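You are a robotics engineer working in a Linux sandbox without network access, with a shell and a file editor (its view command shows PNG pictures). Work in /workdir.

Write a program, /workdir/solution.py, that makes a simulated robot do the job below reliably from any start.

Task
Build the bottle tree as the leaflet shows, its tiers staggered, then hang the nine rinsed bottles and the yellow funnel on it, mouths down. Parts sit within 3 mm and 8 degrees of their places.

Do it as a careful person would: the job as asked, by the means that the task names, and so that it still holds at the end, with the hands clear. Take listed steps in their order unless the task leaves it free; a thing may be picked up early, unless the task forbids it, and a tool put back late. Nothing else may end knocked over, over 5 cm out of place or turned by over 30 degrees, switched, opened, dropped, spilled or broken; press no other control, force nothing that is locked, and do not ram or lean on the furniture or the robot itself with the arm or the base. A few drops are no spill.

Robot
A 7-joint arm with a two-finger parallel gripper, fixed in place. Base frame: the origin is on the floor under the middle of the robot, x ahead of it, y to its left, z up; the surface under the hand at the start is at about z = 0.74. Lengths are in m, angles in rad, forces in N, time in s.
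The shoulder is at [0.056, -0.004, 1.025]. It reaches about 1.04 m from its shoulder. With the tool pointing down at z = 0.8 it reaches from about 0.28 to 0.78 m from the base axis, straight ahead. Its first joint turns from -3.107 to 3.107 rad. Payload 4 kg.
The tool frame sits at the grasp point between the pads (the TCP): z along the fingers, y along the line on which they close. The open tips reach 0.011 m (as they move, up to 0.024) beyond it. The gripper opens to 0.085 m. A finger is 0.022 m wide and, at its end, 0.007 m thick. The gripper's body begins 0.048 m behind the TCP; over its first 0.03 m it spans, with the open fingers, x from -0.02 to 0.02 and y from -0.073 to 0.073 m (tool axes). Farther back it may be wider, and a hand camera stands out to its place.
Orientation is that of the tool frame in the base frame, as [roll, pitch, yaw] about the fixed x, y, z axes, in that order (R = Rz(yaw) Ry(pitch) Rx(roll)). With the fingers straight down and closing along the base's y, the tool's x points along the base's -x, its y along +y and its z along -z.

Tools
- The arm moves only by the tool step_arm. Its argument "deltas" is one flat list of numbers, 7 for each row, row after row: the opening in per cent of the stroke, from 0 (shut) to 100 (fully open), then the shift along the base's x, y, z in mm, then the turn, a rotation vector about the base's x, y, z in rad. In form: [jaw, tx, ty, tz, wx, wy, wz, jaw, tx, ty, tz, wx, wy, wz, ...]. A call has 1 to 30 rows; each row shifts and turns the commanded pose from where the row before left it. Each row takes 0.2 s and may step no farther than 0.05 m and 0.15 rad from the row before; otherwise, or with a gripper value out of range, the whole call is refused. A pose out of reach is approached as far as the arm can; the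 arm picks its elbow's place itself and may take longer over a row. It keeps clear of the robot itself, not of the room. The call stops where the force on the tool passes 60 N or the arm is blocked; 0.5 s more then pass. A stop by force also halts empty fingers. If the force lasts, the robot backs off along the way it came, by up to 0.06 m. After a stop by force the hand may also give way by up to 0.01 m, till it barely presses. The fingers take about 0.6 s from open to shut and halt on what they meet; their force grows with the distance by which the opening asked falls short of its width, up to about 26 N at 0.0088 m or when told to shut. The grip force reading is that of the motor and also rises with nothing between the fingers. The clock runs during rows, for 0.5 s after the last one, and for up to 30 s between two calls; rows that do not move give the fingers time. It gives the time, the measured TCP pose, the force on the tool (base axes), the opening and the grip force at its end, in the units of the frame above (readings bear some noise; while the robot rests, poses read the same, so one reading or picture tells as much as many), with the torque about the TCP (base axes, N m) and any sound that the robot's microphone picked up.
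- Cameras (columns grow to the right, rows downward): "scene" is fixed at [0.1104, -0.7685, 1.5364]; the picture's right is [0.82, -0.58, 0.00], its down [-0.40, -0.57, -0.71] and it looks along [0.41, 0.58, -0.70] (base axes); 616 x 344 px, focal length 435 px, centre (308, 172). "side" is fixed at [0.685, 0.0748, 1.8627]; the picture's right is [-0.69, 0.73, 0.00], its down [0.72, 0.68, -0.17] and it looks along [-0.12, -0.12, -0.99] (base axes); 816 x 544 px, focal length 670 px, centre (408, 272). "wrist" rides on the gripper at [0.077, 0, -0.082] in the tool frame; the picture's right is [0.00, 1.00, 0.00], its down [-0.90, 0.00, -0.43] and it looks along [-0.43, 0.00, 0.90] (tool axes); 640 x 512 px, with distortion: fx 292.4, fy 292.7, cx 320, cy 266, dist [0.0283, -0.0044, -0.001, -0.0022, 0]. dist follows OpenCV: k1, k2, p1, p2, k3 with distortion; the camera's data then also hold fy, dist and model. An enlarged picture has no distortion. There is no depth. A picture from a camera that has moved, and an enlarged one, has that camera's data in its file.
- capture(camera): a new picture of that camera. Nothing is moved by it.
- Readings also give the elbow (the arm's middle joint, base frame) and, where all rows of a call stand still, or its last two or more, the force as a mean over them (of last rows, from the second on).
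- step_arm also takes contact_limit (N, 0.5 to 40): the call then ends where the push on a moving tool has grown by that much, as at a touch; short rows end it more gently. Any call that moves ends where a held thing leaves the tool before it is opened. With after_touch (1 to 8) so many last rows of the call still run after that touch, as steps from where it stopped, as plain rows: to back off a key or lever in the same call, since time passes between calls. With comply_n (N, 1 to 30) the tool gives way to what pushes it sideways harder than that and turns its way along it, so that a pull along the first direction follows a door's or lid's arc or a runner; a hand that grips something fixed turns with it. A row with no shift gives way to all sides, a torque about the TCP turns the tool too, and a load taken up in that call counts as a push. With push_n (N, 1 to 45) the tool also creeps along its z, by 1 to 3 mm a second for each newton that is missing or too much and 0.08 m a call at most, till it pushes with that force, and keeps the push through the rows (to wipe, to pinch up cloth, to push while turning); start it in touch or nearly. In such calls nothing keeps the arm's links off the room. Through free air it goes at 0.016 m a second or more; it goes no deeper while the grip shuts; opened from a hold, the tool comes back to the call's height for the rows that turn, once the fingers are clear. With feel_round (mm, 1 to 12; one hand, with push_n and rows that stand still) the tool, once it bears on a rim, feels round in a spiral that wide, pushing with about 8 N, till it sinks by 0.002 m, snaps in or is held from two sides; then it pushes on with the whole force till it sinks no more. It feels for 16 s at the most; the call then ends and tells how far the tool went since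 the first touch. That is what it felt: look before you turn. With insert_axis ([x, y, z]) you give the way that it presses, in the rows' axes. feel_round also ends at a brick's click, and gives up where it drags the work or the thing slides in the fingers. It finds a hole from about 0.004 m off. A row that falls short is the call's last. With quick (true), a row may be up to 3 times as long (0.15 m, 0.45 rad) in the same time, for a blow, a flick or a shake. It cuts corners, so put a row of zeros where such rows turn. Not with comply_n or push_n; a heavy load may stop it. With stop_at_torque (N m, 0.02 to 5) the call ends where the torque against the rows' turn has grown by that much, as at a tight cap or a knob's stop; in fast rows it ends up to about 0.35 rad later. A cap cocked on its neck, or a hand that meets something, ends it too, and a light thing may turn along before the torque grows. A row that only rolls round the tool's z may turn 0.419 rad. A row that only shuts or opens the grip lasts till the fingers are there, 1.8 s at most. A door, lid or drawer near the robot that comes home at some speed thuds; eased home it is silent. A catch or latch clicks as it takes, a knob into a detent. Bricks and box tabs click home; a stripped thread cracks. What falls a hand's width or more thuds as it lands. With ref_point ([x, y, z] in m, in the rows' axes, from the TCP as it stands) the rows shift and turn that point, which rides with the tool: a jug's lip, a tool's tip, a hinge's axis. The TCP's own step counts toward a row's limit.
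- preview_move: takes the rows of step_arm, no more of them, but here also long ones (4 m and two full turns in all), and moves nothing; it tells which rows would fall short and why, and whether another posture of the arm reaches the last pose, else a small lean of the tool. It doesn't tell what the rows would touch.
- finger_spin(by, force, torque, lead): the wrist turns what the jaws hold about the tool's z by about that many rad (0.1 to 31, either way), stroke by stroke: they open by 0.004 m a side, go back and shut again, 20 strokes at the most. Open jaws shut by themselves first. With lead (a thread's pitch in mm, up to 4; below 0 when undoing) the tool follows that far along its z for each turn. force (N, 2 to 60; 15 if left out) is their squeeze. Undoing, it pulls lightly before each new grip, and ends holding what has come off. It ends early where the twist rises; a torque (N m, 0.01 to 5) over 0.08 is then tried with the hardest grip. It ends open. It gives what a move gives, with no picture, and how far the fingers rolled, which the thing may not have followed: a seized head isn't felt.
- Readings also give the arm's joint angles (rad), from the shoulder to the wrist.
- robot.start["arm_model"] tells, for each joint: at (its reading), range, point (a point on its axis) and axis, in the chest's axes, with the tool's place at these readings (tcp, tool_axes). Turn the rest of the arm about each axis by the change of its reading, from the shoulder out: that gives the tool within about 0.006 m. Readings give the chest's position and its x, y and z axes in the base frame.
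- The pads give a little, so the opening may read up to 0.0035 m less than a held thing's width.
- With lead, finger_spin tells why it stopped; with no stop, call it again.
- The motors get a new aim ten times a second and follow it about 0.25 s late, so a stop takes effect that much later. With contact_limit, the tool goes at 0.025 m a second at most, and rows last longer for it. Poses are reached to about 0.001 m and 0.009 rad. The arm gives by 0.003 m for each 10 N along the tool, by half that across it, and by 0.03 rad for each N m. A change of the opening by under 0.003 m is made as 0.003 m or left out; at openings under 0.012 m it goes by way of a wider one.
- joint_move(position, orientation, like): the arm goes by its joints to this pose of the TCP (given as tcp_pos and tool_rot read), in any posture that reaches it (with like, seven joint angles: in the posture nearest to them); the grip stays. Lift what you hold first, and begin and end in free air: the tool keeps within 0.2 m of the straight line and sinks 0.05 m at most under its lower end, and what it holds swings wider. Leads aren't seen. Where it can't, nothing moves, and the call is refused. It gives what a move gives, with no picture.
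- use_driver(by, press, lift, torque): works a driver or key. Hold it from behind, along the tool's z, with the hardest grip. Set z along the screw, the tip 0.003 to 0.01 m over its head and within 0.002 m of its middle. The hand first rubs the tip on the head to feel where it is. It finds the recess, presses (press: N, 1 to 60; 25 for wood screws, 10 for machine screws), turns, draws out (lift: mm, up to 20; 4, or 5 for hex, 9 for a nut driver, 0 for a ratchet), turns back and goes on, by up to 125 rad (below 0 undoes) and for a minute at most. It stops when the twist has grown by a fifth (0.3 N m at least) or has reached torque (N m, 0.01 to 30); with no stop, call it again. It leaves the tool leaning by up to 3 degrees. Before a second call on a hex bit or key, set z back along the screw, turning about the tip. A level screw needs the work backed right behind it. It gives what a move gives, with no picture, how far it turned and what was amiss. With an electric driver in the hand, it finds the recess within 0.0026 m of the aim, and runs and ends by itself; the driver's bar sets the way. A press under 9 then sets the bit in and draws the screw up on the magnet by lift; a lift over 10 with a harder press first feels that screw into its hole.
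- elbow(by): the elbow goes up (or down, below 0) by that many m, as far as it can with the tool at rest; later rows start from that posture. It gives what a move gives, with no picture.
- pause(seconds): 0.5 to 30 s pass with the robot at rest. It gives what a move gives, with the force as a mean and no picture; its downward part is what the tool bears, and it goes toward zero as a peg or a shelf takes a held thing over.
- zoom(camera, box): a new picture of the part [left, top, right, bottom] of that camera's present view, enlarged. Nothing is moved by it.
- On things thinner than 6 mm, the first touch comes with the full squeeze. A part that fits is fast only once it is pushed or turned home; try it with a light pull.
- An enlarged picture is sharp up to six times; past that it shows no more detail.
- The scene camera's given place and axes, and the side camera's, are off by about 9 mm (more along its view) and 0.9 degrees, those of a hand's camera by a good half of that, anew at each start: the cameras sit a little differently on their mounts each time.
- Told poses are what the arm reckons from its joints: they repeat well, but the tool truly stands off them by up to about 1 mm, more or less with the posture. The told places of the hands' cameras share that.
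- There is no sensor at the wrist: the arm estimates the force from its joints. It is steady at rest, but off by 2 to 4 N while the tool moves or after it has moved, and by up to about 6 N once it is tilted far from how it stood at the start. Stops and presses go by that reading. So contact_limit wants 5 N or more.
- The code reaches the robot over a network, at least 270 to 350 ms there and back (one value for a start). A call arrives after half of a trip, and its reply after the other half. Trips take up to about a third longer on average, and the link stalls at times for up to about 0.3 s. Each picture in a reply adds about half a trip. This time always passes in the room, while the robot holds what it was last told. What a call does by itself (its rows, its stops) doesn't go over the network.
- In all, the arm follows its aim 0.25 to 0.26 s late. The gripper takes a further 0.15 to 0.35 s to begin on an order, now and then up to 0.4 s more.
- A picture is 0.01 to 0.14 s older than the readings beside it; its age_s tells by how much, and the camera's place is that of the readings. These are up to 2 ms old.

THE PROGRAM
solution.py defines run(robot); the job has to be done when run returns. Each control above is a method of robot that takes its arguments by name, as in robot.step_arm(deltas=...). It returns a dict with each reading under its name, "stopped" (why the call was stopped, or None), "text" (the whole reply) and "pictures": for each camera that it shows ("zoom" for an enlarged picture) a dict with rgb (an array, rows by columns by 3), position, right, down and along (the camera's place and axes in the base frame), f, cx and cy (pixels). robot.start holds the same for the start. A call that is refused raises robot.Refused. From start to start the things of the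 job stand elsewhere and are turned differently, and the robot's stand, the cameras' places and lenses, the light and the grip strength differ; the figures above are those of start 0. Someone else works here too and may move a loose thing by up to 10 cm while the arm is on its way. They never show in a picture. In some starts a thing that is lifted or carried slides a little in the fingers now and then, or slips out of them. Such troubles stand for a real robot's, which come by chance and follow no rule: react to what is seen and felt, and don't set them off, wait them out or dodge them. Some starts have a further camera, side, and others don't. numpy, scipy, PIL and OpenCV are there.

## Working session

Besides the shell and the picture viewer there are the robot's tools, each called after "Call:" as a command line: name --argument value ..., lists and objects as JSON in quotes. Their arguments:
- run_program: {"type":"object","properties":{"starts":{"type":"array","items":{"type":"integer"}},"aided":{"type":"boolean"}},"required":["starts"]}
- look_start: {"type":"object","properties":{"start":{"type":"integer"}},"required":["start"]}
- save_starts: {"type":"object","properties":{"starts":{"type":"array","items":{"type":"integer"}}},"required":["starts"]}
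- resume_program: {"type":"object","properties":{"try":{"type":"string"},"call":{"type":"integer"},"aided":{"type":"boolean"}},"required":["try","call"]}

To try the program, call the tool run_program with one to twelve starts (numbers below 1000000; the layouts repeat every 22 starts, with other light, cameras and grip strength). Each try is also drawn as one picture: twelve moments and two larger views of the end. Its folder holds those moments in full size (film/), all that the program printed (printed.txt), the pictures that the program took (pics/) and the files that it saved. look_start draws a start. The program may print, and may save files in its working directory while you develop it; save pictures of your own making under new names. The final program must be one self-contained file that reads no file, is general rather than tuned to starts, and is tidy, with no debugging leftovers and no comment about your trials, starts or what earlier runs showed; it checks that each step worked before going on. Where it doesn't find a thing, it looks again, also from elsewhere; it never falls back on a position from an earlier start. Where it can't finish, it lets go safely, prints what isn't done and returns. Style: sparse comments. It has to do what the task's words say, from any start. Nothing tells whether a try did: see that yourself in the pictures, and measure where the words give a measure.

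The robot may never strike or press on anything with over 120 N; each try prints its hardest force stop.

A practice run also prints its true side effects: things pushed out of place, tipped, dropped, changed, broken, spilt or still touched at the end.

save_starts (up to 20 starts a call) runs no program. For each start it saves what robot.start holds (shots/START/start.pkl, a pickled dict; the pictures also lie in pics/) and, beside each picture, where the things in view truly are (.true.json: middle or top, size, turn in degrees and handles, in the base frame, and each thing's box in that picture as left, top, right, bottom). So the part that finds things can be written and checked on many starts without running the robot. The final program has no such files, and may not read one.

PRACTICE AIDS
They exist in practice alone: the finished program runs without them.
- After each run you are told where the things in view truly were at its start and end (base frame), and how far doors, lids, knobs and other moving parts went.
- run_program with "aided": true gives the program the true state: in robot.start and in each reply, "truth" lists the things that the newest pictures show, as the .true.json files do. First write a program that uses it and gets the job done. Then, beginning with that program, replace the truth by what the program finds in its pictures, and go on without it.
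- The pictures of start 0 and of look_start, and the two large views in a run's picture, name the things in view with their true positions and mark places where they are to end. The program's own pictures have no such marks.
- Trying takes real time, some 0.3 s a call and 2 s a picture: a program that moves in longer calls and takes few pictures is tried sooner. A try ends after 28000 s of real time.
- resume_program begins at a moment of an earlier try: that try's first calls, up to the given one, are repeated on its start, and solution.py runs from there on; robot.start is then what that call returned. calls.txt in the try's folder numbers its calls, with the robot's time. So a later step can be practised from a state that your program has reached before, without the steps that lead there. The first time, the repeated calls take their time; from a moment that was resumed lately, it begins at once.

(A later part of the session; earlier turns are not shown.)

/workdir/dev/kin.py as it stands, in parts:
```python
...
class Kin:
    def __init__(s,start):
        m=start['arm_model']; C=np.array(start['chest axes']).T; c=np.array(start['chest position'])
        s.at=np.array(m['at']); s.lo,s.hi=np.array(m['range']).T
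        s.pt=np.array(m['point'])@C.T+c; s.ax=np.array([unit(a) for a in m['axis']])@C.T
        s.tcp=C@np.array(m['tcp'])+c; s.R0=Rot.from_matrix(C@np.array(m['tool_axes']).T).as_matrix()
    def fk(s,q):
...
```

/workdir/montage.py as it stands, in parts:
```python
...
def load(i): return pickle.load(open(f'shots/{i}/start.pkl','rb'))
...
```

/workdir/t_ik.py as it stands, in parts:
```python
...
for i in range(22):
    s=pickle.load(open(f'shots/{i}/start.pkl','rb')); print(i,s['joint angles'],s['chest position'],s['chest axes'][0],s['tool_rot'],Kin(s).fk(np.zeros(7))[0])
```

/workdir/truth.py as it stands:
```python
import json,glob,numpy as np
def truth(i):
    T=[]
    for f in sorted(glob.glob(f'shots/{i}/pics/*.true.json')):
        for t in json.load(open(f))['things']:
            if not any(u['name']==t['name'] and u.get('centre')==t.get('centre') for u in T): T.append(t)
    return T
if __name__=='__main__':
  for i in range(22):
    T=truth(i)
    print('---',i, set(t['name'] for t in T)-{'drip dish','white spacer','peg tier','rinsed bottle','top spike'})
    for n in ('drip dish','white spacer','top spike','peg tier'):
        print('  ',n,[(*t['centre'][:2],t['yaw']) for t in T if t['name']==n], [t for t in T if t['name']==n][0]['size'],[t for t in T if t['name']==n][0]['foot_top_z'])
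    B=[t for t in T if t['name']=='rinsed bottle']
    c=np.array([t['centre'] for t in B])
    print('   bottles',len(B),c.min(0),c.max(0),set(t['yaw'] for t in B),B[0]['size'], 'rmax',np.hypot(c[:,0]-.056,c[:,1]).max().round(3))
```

View /workdir/pics/a.jpg

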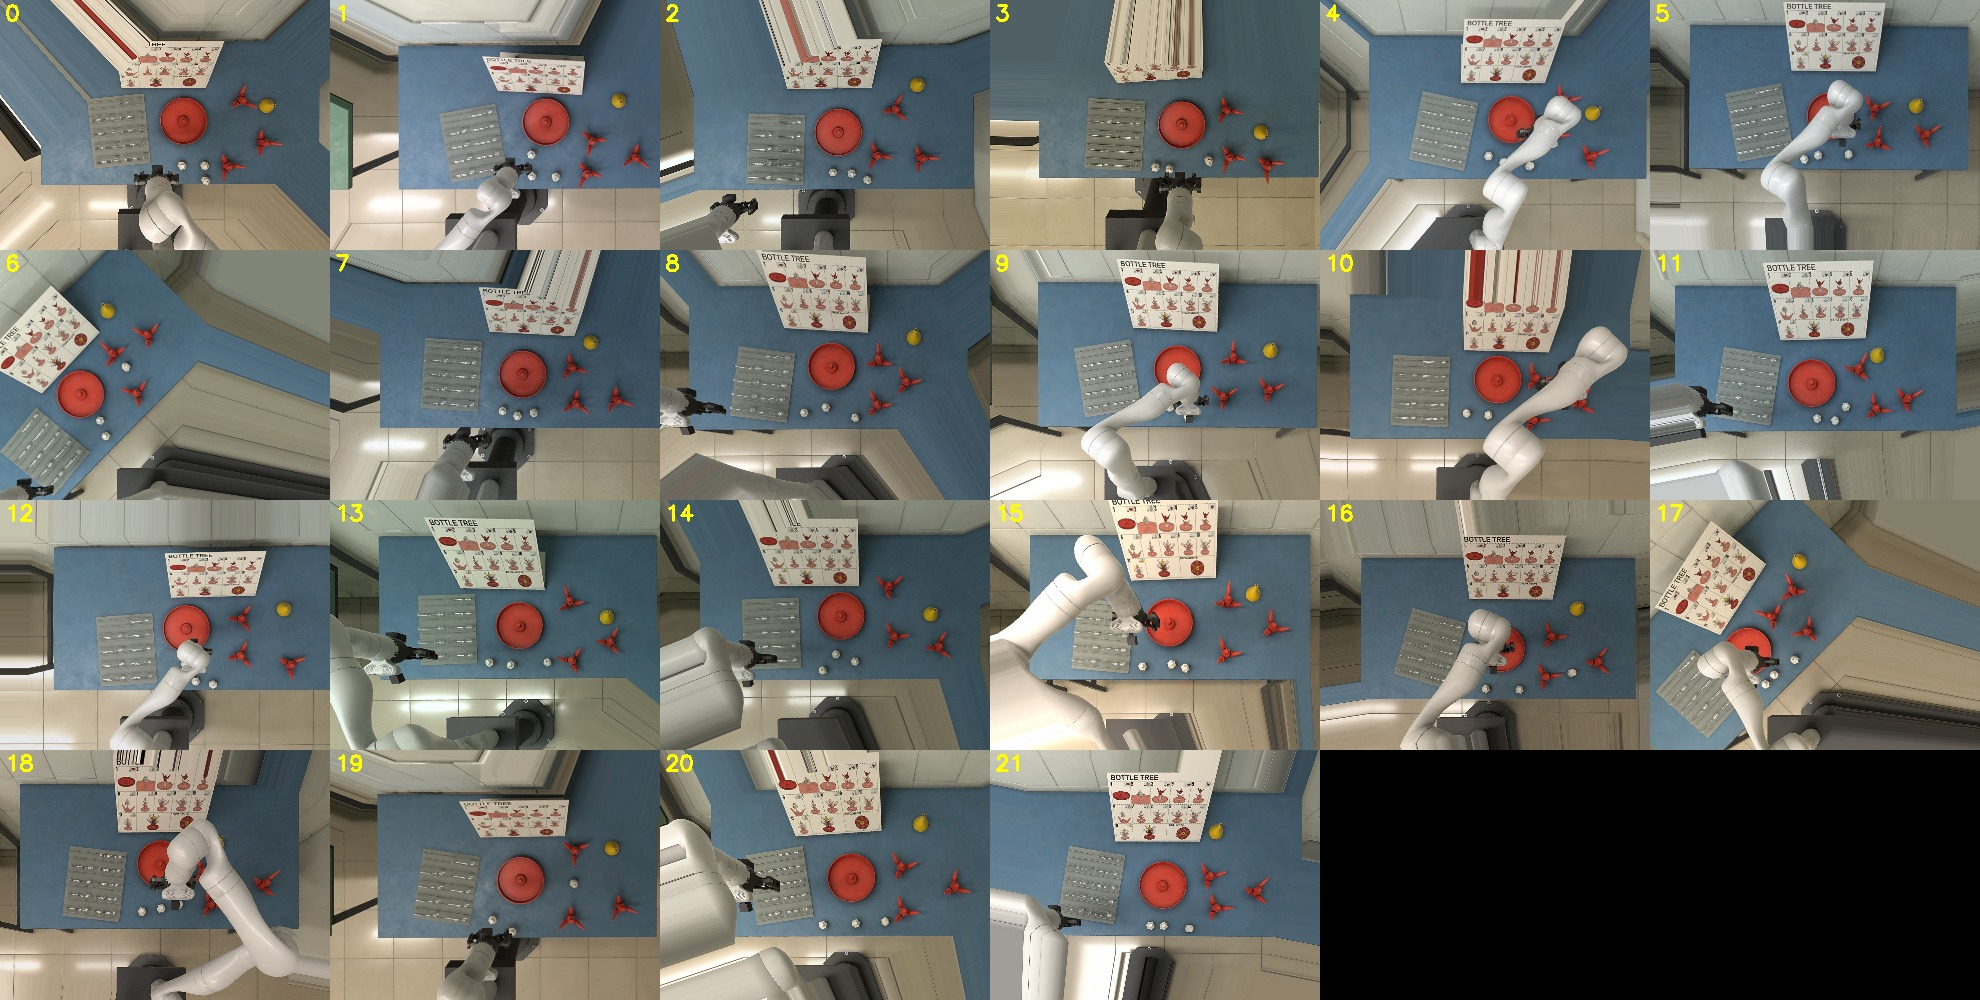

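```bash
cd /workdir; mkdir -p src; cat > src/10_base.py <<'E'
"""Builds the bottle tree and hangs the bottles and the funnel on it."""
import cv2
import numpy as np
from scipy import ndimage
from scipy.spatial.transform import Rotation

UP = np.array([0.0, 0.0, 1.0])
DEG = np.pi / 180


class Trouble(Exception):
    """A step did not work out."""


def unit(v):
    v = np.asarray(v, float)
    return v / (np.linalg.norm(v, axis=-1, keepdims=True) + 1e-12)


def norm(v):
    return np.linalg.norm(v, axis=-1)


def level(angle):
    return np.array([np.cos(angle), np.sin(angle), 0.0])


def heading(v):
    return np.arctan2(v[1], v[0])


def wrap(a, period=2 * np.pi):
    return (a + period / 2) % period - period / 2


def pose(t=(0, 0, 0), w=(0, 0, 0)):
    T = np.eye(4)
    T[:3, :3] = cv2.Rodrigues(np.asarray(w, float))[0]
    T[:3, 3] = t
    return T


def frame(t, z, x):
    """The pose at t with this z axis and its x axis nearest to x."""
    z = unit(z)
    y = unit(np.cross(z, x))
    T = np.eye(4)
    T[:3] = np.column_stack([np.cross(y, z), y, z, t])
    return T


def turn_of(R):
    return Rotation.from_matrix(R[..., :3, :3]).as_rotvec()


def inv(T):
    return np.linalg.inv(T)


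def apply(T, X):
    return X @ np.swapaxes(T[..., :3, :3], -1, -2) + T[..., None, :3, 3]


def shifted(T, d):
    T = T.copy()
    T[..., :3, 3] += d
    return T


def gap(A, B):
    """Shift and turn, in base axes, that lead from pose A to pose B."""
    return B[..., :3, 3] - A[..., :3, 3], turn_of(B[..., :3, :3] @ np.swapaxes(A[..., :3, :3], -1, -2))


def between(A, B, step=0.03, turn=0.1):
    d, w = gap(A, B)
    n = max(1, int(np.ceil(max(norm(d) / step, norm(w) / turn))))
    path = np.array([pose(w=w * k / n) @ A for k in range(1, n + 1)])
    path[:, :3, 3] = A[:3, 3] + np.arange(1, n + 1)[:, None] / n * d
    return path


# ---------------------------------------------------------------- the parts

def lathe(profile, sides=0, T=np.eye(4)):
    """Frusta from (height, radius) pairs in mm. A hexagon's radius is taken to its flats."""
    P = np.array(profile, float) / 1000
    return [(T, a[0], b[0], a[1], b[1], sides) for a, b in zip(P, P[1:]) if b[0] > a[0]]


def placed(model, T):
    return [(T @ f[0],) + f[1:] for f in model]


def post(z):
    return lathe([(z, 10), (z + 11, 10), (z + 16, 7.2)], 6)


PEGS = [pose(w=UP * 120 * DEG * k) @ pose([0, 0, 0.0013], [0, 45 * DEG, 0]) for k in range(3)]
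COLLAR, PEG_TIP, BOTTLE_LENGTH, BOTTLE_RADIUS = 0.049, 0.0987, 0.108, 0.0195
PEG = [(20, 6.6), (46, 6.6), (46, 13.8), (49, 13.8), (49, 8.5), (63.4, 8.5), (98.7, 3.1)]
MODEL = {
    "dish": lathe([(4, 30), (18, 23)]) + post(18),
    "spacer": lathe([(0, 18), (24, 18)], 6) + post(24),
    "tier": lathe([(0, 18), (48, 18)], 6) + post(48) + [f for T in PEGS for f in lathe(PEG, 0, T)],
    "spike": lathe([(0, 18), (24, 18)], 6) + lathe(
        [(24, 8), (43, 8), (43, 13.4), (46, 13.4), (46, 4.25), (65.5, 4.25), (76, 2.1)]),
    "funnel": lathe([(0, 35), (8, 35), (43, 8), (72.5, 7.2)]),
    "bottle": lathe([(0, 11), (20, 11), (29, 19.5), (108, 19.5)]),
}
SEAT = {"dish": 0.018, "spacer": 0.024, "tier": 0.048, "spike": 0.012}
POST_HEIGHT = 0.016
DISH_RADIUS, DISH_HEIGHT = 0.116, 0.024
LEAFLET = np.array([0.3, 0.43, 0.008])
LEAFLET_LEAN = 30 * DEG


def beads(model, spacing=0.6):
    """Spheres (x, y, z, r) that stand in for a model in clearance checks."""
    out = []
    for T, z0, z1, r0, r1, sides in model:
        r0, r1 = (r * (1.12 if sides else 1) for r in (r0, r1))
        inset = min(0.5 * (z1 - z0), 0.6 * min(r0, r1))
        n = 1 + int((z1 - z0 - 2 * inset) / (2 * spacing * min(r0, r1)) + 0.7)
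        for z in np.linspace(z0 + inset, z1 - inset, n):
            r = np.interp(z, [z0, z1], [r0, r1])
            if r > 1.5 * (z1 - z0):
                out += [[*apply(T, level(a)[None] * 0.7 * r + UP * z)[0], 0.3 * r] for a in np.arange(8) * 45 * DEG]
            else:
                out.append([*(T[:3, 3] + z * T[:3, 2]), r])
    return np.array(out)


# ---------------------------------------------------------------- the arm's shape and joints

def tip_reach(width):
    return np.sqrt(0.057 ** 2 - (width / 2 - 0.0052) ** 2) - 0.0325


def hand_beads(width):
    tip, y = tip_reach(width), width / 2
    out = [[0, 0, z, 0.04] for z in (-0.12, -0.155, -0.19, -0.225, -0.26)]
    out += [[0.081, 0, -0.1, 0.021], [0.055, 0, -0.113, 0.014], [-0.042, 0, -0.092, 0.02],
            [-0.042, 0, -0.114, 0.02], [0.055, 0, -0.148, 0.025]]
    for s in (1, -1):
        out += [[x, s * (y + 0.006), tip - z, 0.007] for x in (-0.005, 0.005) for z in (0.006, 0.018, 0.03)]
        out += [[0, s * (y + 0.013), tip - 0.052, 0.019], [0, s * (0.036 + 0.5 * y), tip - 0.094, 0.019],
                [0, s * (0.024 + 0.75 * y), tip - 0.073, 0.018],
                [0, s * 0.017, -0.072, 0.026], [0.055, s * 0.029, -0.148, 0.025]]
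    return np.array(out)


class Joints:
    """Kinematics of the arm; all methods take stacks of postures or poses."""

    def __init__(self, start):
        model = start["arm_model"]
        chest = np.eye(4)
        chest[:3] = np.column_stack([*start["chest axes"], start["chest position"]])
        self.at = np.array(model["at"])
        self.low, self.high = np.array(model["range"]).T
        self.point = apply(chest, np.array(model["point"]))
        self.axis = unit(np.array(model["axis"]) @ chest[:3, :3].T)
        self.cross = np.cross(np.eye(3), self.axis[:, None])
        self.tool = chest @ frame(model["tcp"], model["tool_axes"][2], model["tool_axes"][0])
        self.shoulder = self.point[1]

    def forward(self, q):
        """Tool poses, and a point on each joint's axis with that axis."""
        a = (q - self.at)[..., None, None]
        R = np.eye(3) + np.sin(a) * self.cross + (1 - np.cos(a)) * (self.cross @ self.cross)
        link = np.zeros(q.shape + (4, 4))
        link[..., :3, :3], link[..., 3, 3] = R, 1
        link[..., :3, 3] = self.point - (R @ self.point[..., None])[..., 0]
        for k in range(1, 7):
            link[..., k, :, :] = link[..., k - 1, :, :] @ link[..., k, :, :]
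        R = link[..., :3, :3]
        points = (R @ self.point[..., None])[..., 0] + link[..., :3, 3]
        return link[..., 6, :, :] @ self.tool, points, (R @ self.axis[..., None])[..., 0]

    def step(self, q, goal):
        """The least change of the joints toward the goal, and how far off they were."""
        T, points, axes = self.forward(q)
        d, w = gap(T, goal)
        e = np.concatenate([d, 0.3 * w], -1)
        J = np.concatenate([np.cross(axes, T[..., None, :3, 3] - points), 0.3 * axes], -1)
        dq = (J @ np.linalg.solve(np.swapaxes(J, -1, -2) @ J + 1e-4 * np.eye(6), e[..., None]))[..., 0]
        return q + dq / np.maximum(1, np.abs(dq).max(-1, keepdims=True) / 0.5), norm(e)

    def track(self, q, goal, rounds=3):
        for _ in range(rounds):
            q, error = self.step(q, goal)
        return q, error

    def solve(self, goal, swivel=0.0):
        """Postures with the elbow up, or swung aside, and how far each is from its limits."""
        upper, fore = norm(self.point[3] - self.point[1]), norm(self.point[5] - self.point[3])
        u = goal[:, :3, 3] - goal[:, :3, 2] * norm(self.tool[:3, 3] - self.point[5]) - self.shoulder
        span = np.minimum(norm(u), upper + fore - 1e-3)[:, None]
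        u = unit(u)
        side = unit(np.cross(UP, u))
        along = (span ** 2 + upper ** 2 - fore ** 2) / (2 * span)
        out = np.cos(swivel) * np.cross(u, side) + np.sin(swivel) * side
        elbow = along * u + np.sqrt(np.maximum(upper ** 2 - along ** 2, 0)) * out
        q1, q2 = np.arctan2(elbow[:, 1], elbow[:, 0]), np.arccos(np.clip(elbow[:, 2] / upper, -1, 1))
        R = Rotation.from_euler("ZY", np.column_stack([q1, q2]))
        f = R.inv().apply(unit(span * u - elbow))
        q3, q4 = np.arctan2(f[:, 1], f[:, 0]), np.arccos(np.clip(f[:, 2], -1, 1))
        R = R * Rotation.from_euler("ZY", np.column_stack([q3, q4]))
        W = np.swapaxes(R.as_matrix(), 1, 2) @ goal[:, :3, :3]
        q5, q6 = np.arctan2(W[:, 1, 2], W[:, 0, 2]), np.arccos(np.clip(W[:, 2, 2], -1, 1))
        q7 = np.arctan2(-W[:, 2, 1], W[:, 2, 0])
        q, error = self.track(np.column_stack([q1, q2, -q3, q4, -q5, q6, -q7]), goal, 4)
        q[:, 6] = wrap(q[:, 6])
        return q, np.where(error < 1e-3, self.slack(q), -1)

    def slack(self, q):
        """Angle left to the nearest joint limit, the stretched elbow and the straight wrist included."""
        room = np.minimum(q - self.low, self.high - q).min(-1)
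        return np.minimum(room, np.minimum(q[..., 3] - 0.15, q[..., 5] - 0.1))

    def beads(self, q):
        points = self.forward(q)[1]
        shoulder, elbow, wrist = (points[..., k, None, :] for k in (1, 3, 5))
        s = np.linspace(0, 1, 5)[:, None]
        X = np.concatenate([elbow + s * (wrist - elbow), shoulder + s[2:4] * (elbow - shoulder)], -2)
        r = np.broadcast_to([0.075, 0.06, 0.05, 0.055, 0.068, 0.055, 0.065], X.shape[:-1])
        return np.concatenate([X, r[..., None]], -1)


def carried(T, spheres):
    X = apply(T, spheres[:, :3])
    return np.concatenate([X, np.broadcast_to(spheres[:, 3:], X.shape[:-1] + (1,))], -1)


class Room:
    """What the arm has to keep clear of: spheres, the leaflet and the table."""

    def __init__(self, table, spheres=(), leaflet=None):
        self.table, self.leaflet = table, leaflet
        self.spheres = np.vstack([[0, 0, -9, 0], *spheres])

    def clearance(self, S, floor=True):
        X, r = S[..., :3], S[..., 3]
        C = self.spheres[:, :3]
        square = (X ** 2).sum(-1)[..., None] + (C ** 2).sum(-1) - 2 * X @ C.T
        d = (np.sqrt(np.maximum(square, 0)) - self.spheres[:, 3]).min(-1)
        if floor:
            d = np.minimum(d, X[..., 2] - self.table)
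        if self.leaflet is not None:
            Y = (X - self.leaflet[:3, 3]) @ self.leaflet[:3, :3]
            Y[..., 2] = np.maximum(Y[..., 2], 0)
            d = np.minimum(d, norm(np.maximum(np.abs(Y) - LEAFLET / 2, 0)) - 0.004)
        return (d - r).min(-1)


def leaflet_pose(foot, back):
    """The leaflet's middle, x up its face and z out of it, from the middle of its foot and the way it leans."""
    x = np.cos(LEAFLET_LEAN) * UP + np.sin(LEAFLET_LEAN) * back
    return frame(foot + x * LEAFLET[0] / 2, np.sin(LEAFLET_LEAN) * UP - np.cos(LEAFLET_LEAN) * back, x)
E
cat > t_hang.py <<'E'
exec(open('src/10_base.py').read())
import pickle,sys,time
from truth import truth
np.set_printoptions(precision=2,suppress=True,linewidth=170)
def grasp(a,s):
    # tool in the bottle frame (z from mouth to base, x = up at pickup)
    z=np.array([-np.sin(a),0,-np.cos(a)]); return frame([0,0,s],z,[np.cos(a),0,-np.sin(a)])
K=Joints(pickle.load(open('shots/0/start.pkl','rb')))
print({k:len(beads(m)) for k,m in MODEL.items()},len(hand_beads(.05)))
for dist,lf in ((0.69,0.15),(0.6,0.14),(0.52,0.16)):
  dish=np.array([dist,-0.1,0.74])
  for tier in range(3):
    for az in np.arange(0,181,30)*DEG:
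        tiers=[pose(dish+UP*(0.042+0.048*k),UP*(az+(k-tier)*60*DEG)) for k in range(3)]
        M=[f for T in tiers for f in placed(MODEL['tier'],T)]+placed(MODEL['spacer'],pose(dish+UP*.186))+placed(MODEL['spike'],pose(dish+UP*.21))
        for k in range(tier+1):
            for j in range(3):
                if (k,j)!=(tier,0): M+=placed(MODEL['bottle'],tiers[k]@PEGS[j]@pose(UP*COLLAR))
        room=Room(0.74+0.03,[beads(M)],leaflet_pose(dish+[lf,0.05,0],level(0)))
        C=[(a,s,phi) for a in (35,45,55,65) for s in (0.07,0.085) for phi in range(-180,180,15)]
        T=np.array([tiers[tier]@PEGS[0]@pose(UP*COLLAR,UP*(phi+180)*DEG)@grasp(a*DEG,s) for a,s,phi in C])
        ax=(tiers[tier]@PEGS[0])[:3,2]
        T2=shifted(T,ax*0.065); T3=shifted(T,-T[:,:3,2]*0.045)
        best=np.full(len(C),-9.)
        cl=np.minimum.reduce([room.clearance(carried(t,hand_beads(0.055))) for t in (T,T2,T3)])
        sw=np.zeros(len(C))
        for swv in (0,):
            q,s1=K.solve(T,swv); q2,s2=K.solve(T2,swv); q3,s3=K.solve(T3,swv)
            sl=np.minimum.reduce([s1,s2,s3]); cl2=np.minimum(cl,room.clearance(K.beads(q))-0.02)
            sc=np.minimum(cl2/0.02,sl/0.2)
        out=''
        for a in (35,45,55,65):
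            i=max([k for k in range(len(C)) if C[k][0]==a],key=lambda k:sc[k]); out+=f' | {C[i]} c{cl2[i]*1000:.0f} s{sl[i]:.2f}'
        print(dist,tier,round(az/DEG),out)
E
python3 t_hang.py
```

```text
{'dish': 17, 'spacer': 10, 'tier': 80, 'spike': 19, 'funnel': 16, 'bottle': 14} 32
0.69 0 0  | (35, 0.07, -180) c-44 s-1.00 | (45, 0.07, -180) c-44 s-1.00 | (55, 0.07, -180) c-59 s-1.00 | (65, 0.085, -30) c-12 s0.36
0.69 0 30  | (35, 0.07, -180) c-44 s-1.00 | (45, 0.07, -30) c-11 s-0.07 | (55, 0.07, -75) c-0 s0.20 | (65, 0.07, -90) c12 s0.12
0.69 0 60  | (35, 0.085, -105) c14 s0.25 | (45, 0.085, -120) c15 s0.17 | (55, 0.085, -120) c16 s0.34 | (65, 0.085, -90) c14 s0.86
0.69 0 90  | (35, 0.085, -150) c28 s0.43 | (45, 0.085, -135) c20 s0.57 | (55, 0.085, -135) c16 s0.48 | (65, 0.085, -90) c14 s0.27
0.69 0 120  | (35, 0.085, -150) c28 s0.51 | (45, 0.085, -135) c20 s0.28 | (55, 0.085, -135) c16 s0.26 | (65, 0.07, -90) c12 s0.11
0.69 0 150  | (35, 0.085, 150) c28 s0.37 | (45, 0.085, 135) c20 s0.59 | (55, 0.085, 135) c16 s0.42 | (65, 0.085, -90) c14 s0.39
0.69 0 180  | (35, 0.085, -135) c20 s0.23 | (45, 0.085, -135) c20 s0.32 | (55, 0.085, -135) c16 s0.44 | (65, 0.085, -90) c14 s0.38
0.69 1 0  | (35, 0.07, -180) c-44 s-1.00 | (45, 0.07, -180) c-60 s-1.00 | (55, 0.07, -180) c-71 s-1.00 | (65, 0.085, -30) c24 s0.20
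0.69 1 30  | (35, 0.07, -180) c-44 s-1.00 | (45, 0.07, -180) c-44 s-1.00 | (55, 0.085, -60) c31 s0.32 | (65, 0.085, -60) c25 s0.67
0.69 1 60  | (35, 0.085, -75) c30 s0.42 | (45, 0.085, -105) c31 s0.47 | (55, 0.085, -120) c32 s0.33 | (65, 0.085, -120) c33 s0.36
0.69 1 90  | (35, 0.085, -150) c30 s0.40 | (45, 0.085, -105) c31 s0.67 | (55, 0.085, -135) c32 s0.48 | (65, 0.085, -120) c33 s0.50
0.69 1 120  | (35, 0.085, -165) c30 s0.66 | (45, 0.085, -150) c31 s0.44 | (55, 0.085, -150) c32 s0.34 | (65, 0.085, -60) c25 s0.48
0.69 1 150  | (35, 0.085, -60) c30 s0.37 | (45, 0.085, -75) c31 s0.40 | (55, 0.085, 120) c32 s0.40 | (65, 0.085, -60) c25 s0.79
0.69 1 180  | (35, 0.085, -90) c30 s0.62 | (45, 0.085, -120) c31 s0.47 | (55, 0.085, -135) c32 s0.41 | (65, 0.085, -120) c33 s0.37
0.69 2 0  | (35, 0.07, -180) c-43 s-1.00 | (45, 0.07, -180) c-56 s-1.00 | (55, 0.07, -180) c-65 s-1.00 | (65, 0.07, -30) c17 s0.17
0.69 2 30  | (35, 0.07, -180) c-37 s-1.00 | (45, 0.07, -180) c-44 s-1.00 | (55, 0.07, -60) c20 s0.33 | (65, 0.085, -45) c29 s0.29
0.69 2 60  | (35, 0.085, -75) c28 s0.33 | (45, 0.085, -30) c31 s0.40 | (55, 0.085, -30) c32 s0.45 | (65, 0.085, -120) c33 s0.35
0.69 2 90  | (35, 0.085, -150) c30 s0.38 | (45, 0.085, -120) c31 s0.74 | (55, 0.085, -135) c32 s0.48 | (65, 0.085, -135) c34 s0.37
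0.69 2 120  | (35, 0.085, -165) c30 s0.66 | (45, 0.085, -165) c31 s0.52 | (55, 0.085, -165) c32 s0.34 | (65, 0.085, -30) c31 s0.85
0.69 2 150  | (35, 0.085, -60) c30 s0.44 | (45, 0.085, -30) c31 s0.90 | (55, 0.085, -45) c32 s0.82 | (65, 0.085, -30) c31 s0.42
0.69 2 180  | (35, 0.085, -45) c30 s0.84 | (45, 0.085, -105) c31 s0.65 | (55, 0.085, -120) c32 s0.53 | (65, 0.085, -120) c33 s0.36
0.6 0 0  | (35, 0.07, -180) c-44 s-1.00 | (45, 0.085, -30) c-2 s0.17 | (55, 0.07, -60) c-7 s0.21 | (65, 0.07, -75) c0 s0.04
0.6 0 30  | (35, 0.085, -15) c8 s0.16 | (45, 0.085, -90) c12 s0.13 | (55, 0.085, -90) c13 s0.36 | (65, 0.085, -90) c14 s0.47
0.6 0 60  | (35, 0.085, -120) c15 s0.29 | (45, 0.085, -120) c15 s0.34 | (55, 0.085, -120) c16 s0.36 | (65, 0.085, -90) c14 s0.62
0.6 0 90  | (35, 0.085, -150) c28 s0.45 | (45, 0.085, -135) c20 s0.54 | (55, 0.085, -135) c16 s0.45 | (65, 0.085, -105) c13 s0.17
0.6 0 120  | (35, 0.085, -150) c28 s0.28 | (45, 0.085, 135) c20 s0.22 | (55, 0.07, -135) c6 s0.07 | (65, 0.07, -75) c0 s-0.02
0.6 0 150  | (35, 0.085, 135) c20 s0.27 | (45, 0.085, 135) c20 s0.38 | (55, 0.085, 135) c16 s0.45 | (65, 0.085, 90) c14 s0.26
0.6 0 180  | (35, 0.085, -120) c15 s0.18 | (45, 0.07, -135) c18 s0.18 | (55, 0.085, -135) c16 s0.28 | (65, 0.085, -90) c14 s0.42
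0.6 1 0  | (35, 0.07, -180) c-44 s-1.00 | (45, 0.07, -30) c25 s0.16 | (55, 0.085, -30) c31 s0.34 | (65, 0.085, -60) c25 s0.42
0.6 1 30  | (35, 0.07, -60) c21 s0.26 | (45, 0.085, -75) c31 s0.34 | (55, 0.085, -60) c31 s0.69 | (65, 0.085, -60) c25 s0.87
0.6 1 60  | (35, 0.085, -75) c30 s0.65 | (45, 0.085, -120) c31 s0.31 | (55, 0.085, -120) c32 s0.35 | (65, 0.085, -120) c33 s0.34
0.6 1 90  | (35, 0.085, -150) c30 s0.42 | (45, 0.085, -150) c31 s0.36 | (55, 0.085, -135) c32 s0.44 | (65, 0.085, -120) c33 s0.36
0.6 1 120  | (35, 0.085, -180) c30 s0.55 | (45, 0.085, -180) c31 s0.41 | (55, 0.085, -30) c31 s0.62 | (65, 0.085, -30) c24 s0.70
0.6 1 150  | (35, 0.085, 60) c30 s0.74 | (45, 0.085, 60) c31 s0.61 | (55, 0.085, 120) c32 s0.43 | (65, 0.085, 120) c33 s0.26
0.6 1 180  | (35, 0.085, -105) c30 s0.32 | (45, 0.085, -105) c31 s0.43 | (55, 0.085, -120) c32 s0.40 | (65, 0.085, -120) c33 s0.37
0.6 2 0  | (35, 0.07, -180) c-64 s-1.00 | (45, 0.07, -15) c25 s-0.13 | (55, 0.085, -30) c32 s0.28 | (65, 0.085, -30) c31 s0.42
0.6 2 30  | (35, 0.07, -60) c20 s0.08 | (45, 0.085, -60) c31 s0.42 | (55, 0.085, -45) c32 s0.31 | (65, 0.085, -45) c29 s0.48
0.6 2 60  | (35, 0.085, -15) c30 s0.49 | (45, 0.085, -105) c31 s0.48 | (55, 0.085, -30) c32 s0.39 | (65, 0.085, -120) c33 s0.33
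0.6 2 90  | (35, 0.085, -150) c30 s0.38 | (45, 0.085, -150) c31 s0.33 | (55, 0.085, -135) c32 s0.44 | (65, 0.085, -120) c33 s0.32
0.6 2 120  | (35, 0.085, -30) c30 s0.54 | (45, 0.085, -165) c31 s0.39 | (55, 0.085, -45) c32 s0.51 | (65, 0.085, -30) c31 s0.79
0.6 2 150  | (35, 0.085, -15) c30 s0.70 | (45, 0.085, -30) c31 s0.72 | (55, 0.085, 30) c32 s0.35 | (65, 0.085, -30) c31 s0.54
0.6 2 180  | (35, 0.085, -105) c30 s0.37 | (45, 0.085, -120) c31 s0.31 | (55, 0.085, -120) c32 s0.41 | (65, 0.085, -120) c33 s0.34
0.52 0 0  | (35, 0.085, -30) c8 s0.30 | (45, 0.07, -75) c-1 s0.08 | (55, 0.085, -75) c2 s0.21 | (65, 0.085, -75) c2 s0.35
0.52 0 30  | (35, 0.085, -90) c10 s0.22 | (45, 0.085, -105) c14 s0.12 | (55, 0.085, -105) c13 s0.20 | (65, 0.085, -90) c14 s0.51
0.52 0 60  | (35, 0.085, -135) c20 s0.20 | (45, 0.085, -135) c20 s0.19 | (55, 0.085, -135) c16 s0.16 | (65, 0.085, -90) c14 s0.40
0.52 0 90  | (35, 0.085, -150) c28 s0.48 | (45, 0.085, -135) c20 s0.54 | (55, 0.085, -135) c16 s0.44 | (65, 0.085, -120) c13 s0.25
0.52 0 120  | (35, 0.085, 150) c28 s0.49 | (45, 0.085, 135) c20 s0.29 | (55, 0.085, 135) c16 s0.13 | (65, 0.085, -60) c-6 s-0.05
0.52 0 150  | (35, 0.085, 120) c15 s0.20 | (45, 0.085, 135) c20 s0.20 | (55, 0.085, 135) c16 s0.32 | (65, 0.085, 90) c14 s0.37
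0.52 0 180  | (35, 0.085, -105) c14 s0.17 | (45, 0.085, -120) c15 s0.19 | (55, 0.085, -135) c16 s0.19 | (65, 0.085, -90) c14 s0.44
0.52 1 0  | (35, 0.07, -30) c24 s0.28 | (45, 0.085, -30) c31 s0.34 | (55, 0.085, -60) c31 s0.41 | (65, 0.085, -60) c25 s0.58
0.52 1 30  | (35, 0.085, -75) c30 s0.31 | (45, 0.085, -75) c31 s0.50 | (55, 0.085, -60) c31 s0.86 | (65, 0.085, -60) c25 s0.69
0.52 1 60  | (35, 0.085, -120) c30 s0.32 | (45, 0.085, -105) c31 s0.55 | (55, 0.085, -120) c32 s0.35 | (65, 0.085, -120) c33 s0.33
0.52 1 90  | (35, 0.085, -120) c30 s0.47 | (45, 0.085, -150) c31 s0.36 | (55, 0.085, -135) c32 s0.43 | (65, 0.085, -30) c24 s0.38
0.52 1 120  | (35, 0.085, 45) c30 s0.58 | (45, 0.085, -180) c31 s0.42 | (55, 0.085, -30) c31 s0.43 | (65, 0.085, -30) c24 s0.48
0.52 1 150  | (35, 0.085, 60) c30 s0.51 | (45, 0.085, 60) c31 s0.65 | (55, 0.085, 120) c32 s0.42 | (65, 0.085, 120) c33 s0.32
0.52 1 180  | (35, 0.085, -30) c30 s0.48 | (45, 0.085, -45) c31 s0.61 | (55, 0.085, -60) c31 s0.57 | (65, 0.085, -120) c33 s0.38
0.52 2 0  | (35, 0.07, -30) c24 s0.14 | (45, 0.085, 15) c31 s0.34 | (55, 0.085, 30) c32 s0.46 | (65, 0.085, -30) c31 s0.52
0.52 2 30  | (35, 0.085, -60) c30 s0.34 | (45, 0.085, -45) c31 s0.32 | (55, 0.085, -45) c32 s0.44 | (65, 0.085, 30) c31 s0.40
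0.52 2 60  | (35, 0.085, -105) c30 s0.43 | (45, 0.085, 15) c31 s0.38 | (55, 0.085, -30) c32 s0.33 | (65, 0.085, -120) c33 s0.31
0.52 2 90  | (35, 0.085, -150) c30 s0.38 | (45, 0.085, -150) c31 s0.32 | (55, 0.085, -135) c32 s0.41 | (65, 0.085, -30) c31 s0.48
0.52 2 120  | (35, 0.085, -180) c30 s0.37 | (45, 0.085, -180) c31 s0.38 | (55, 0.085, -30) c32 s0.53 | (65, 0.085, -30) c31 s0.57
0.52 2 150  | (35, 0.085, 0) c30 s0.57 | (45, 0.085, -15) c31 s0.62 | (55, 0.085, -45) c32 s0.50 | (65, 0.085, -30) c31 s0.59
0.52 2 180  | (35, 0.085, -60) c30 s0.51 | (45, 0.085, 30) c31 s0.55 | (55, 0.085, -45) c32 s0.48 | (65, 0.085, -120) c33 s0.34
```

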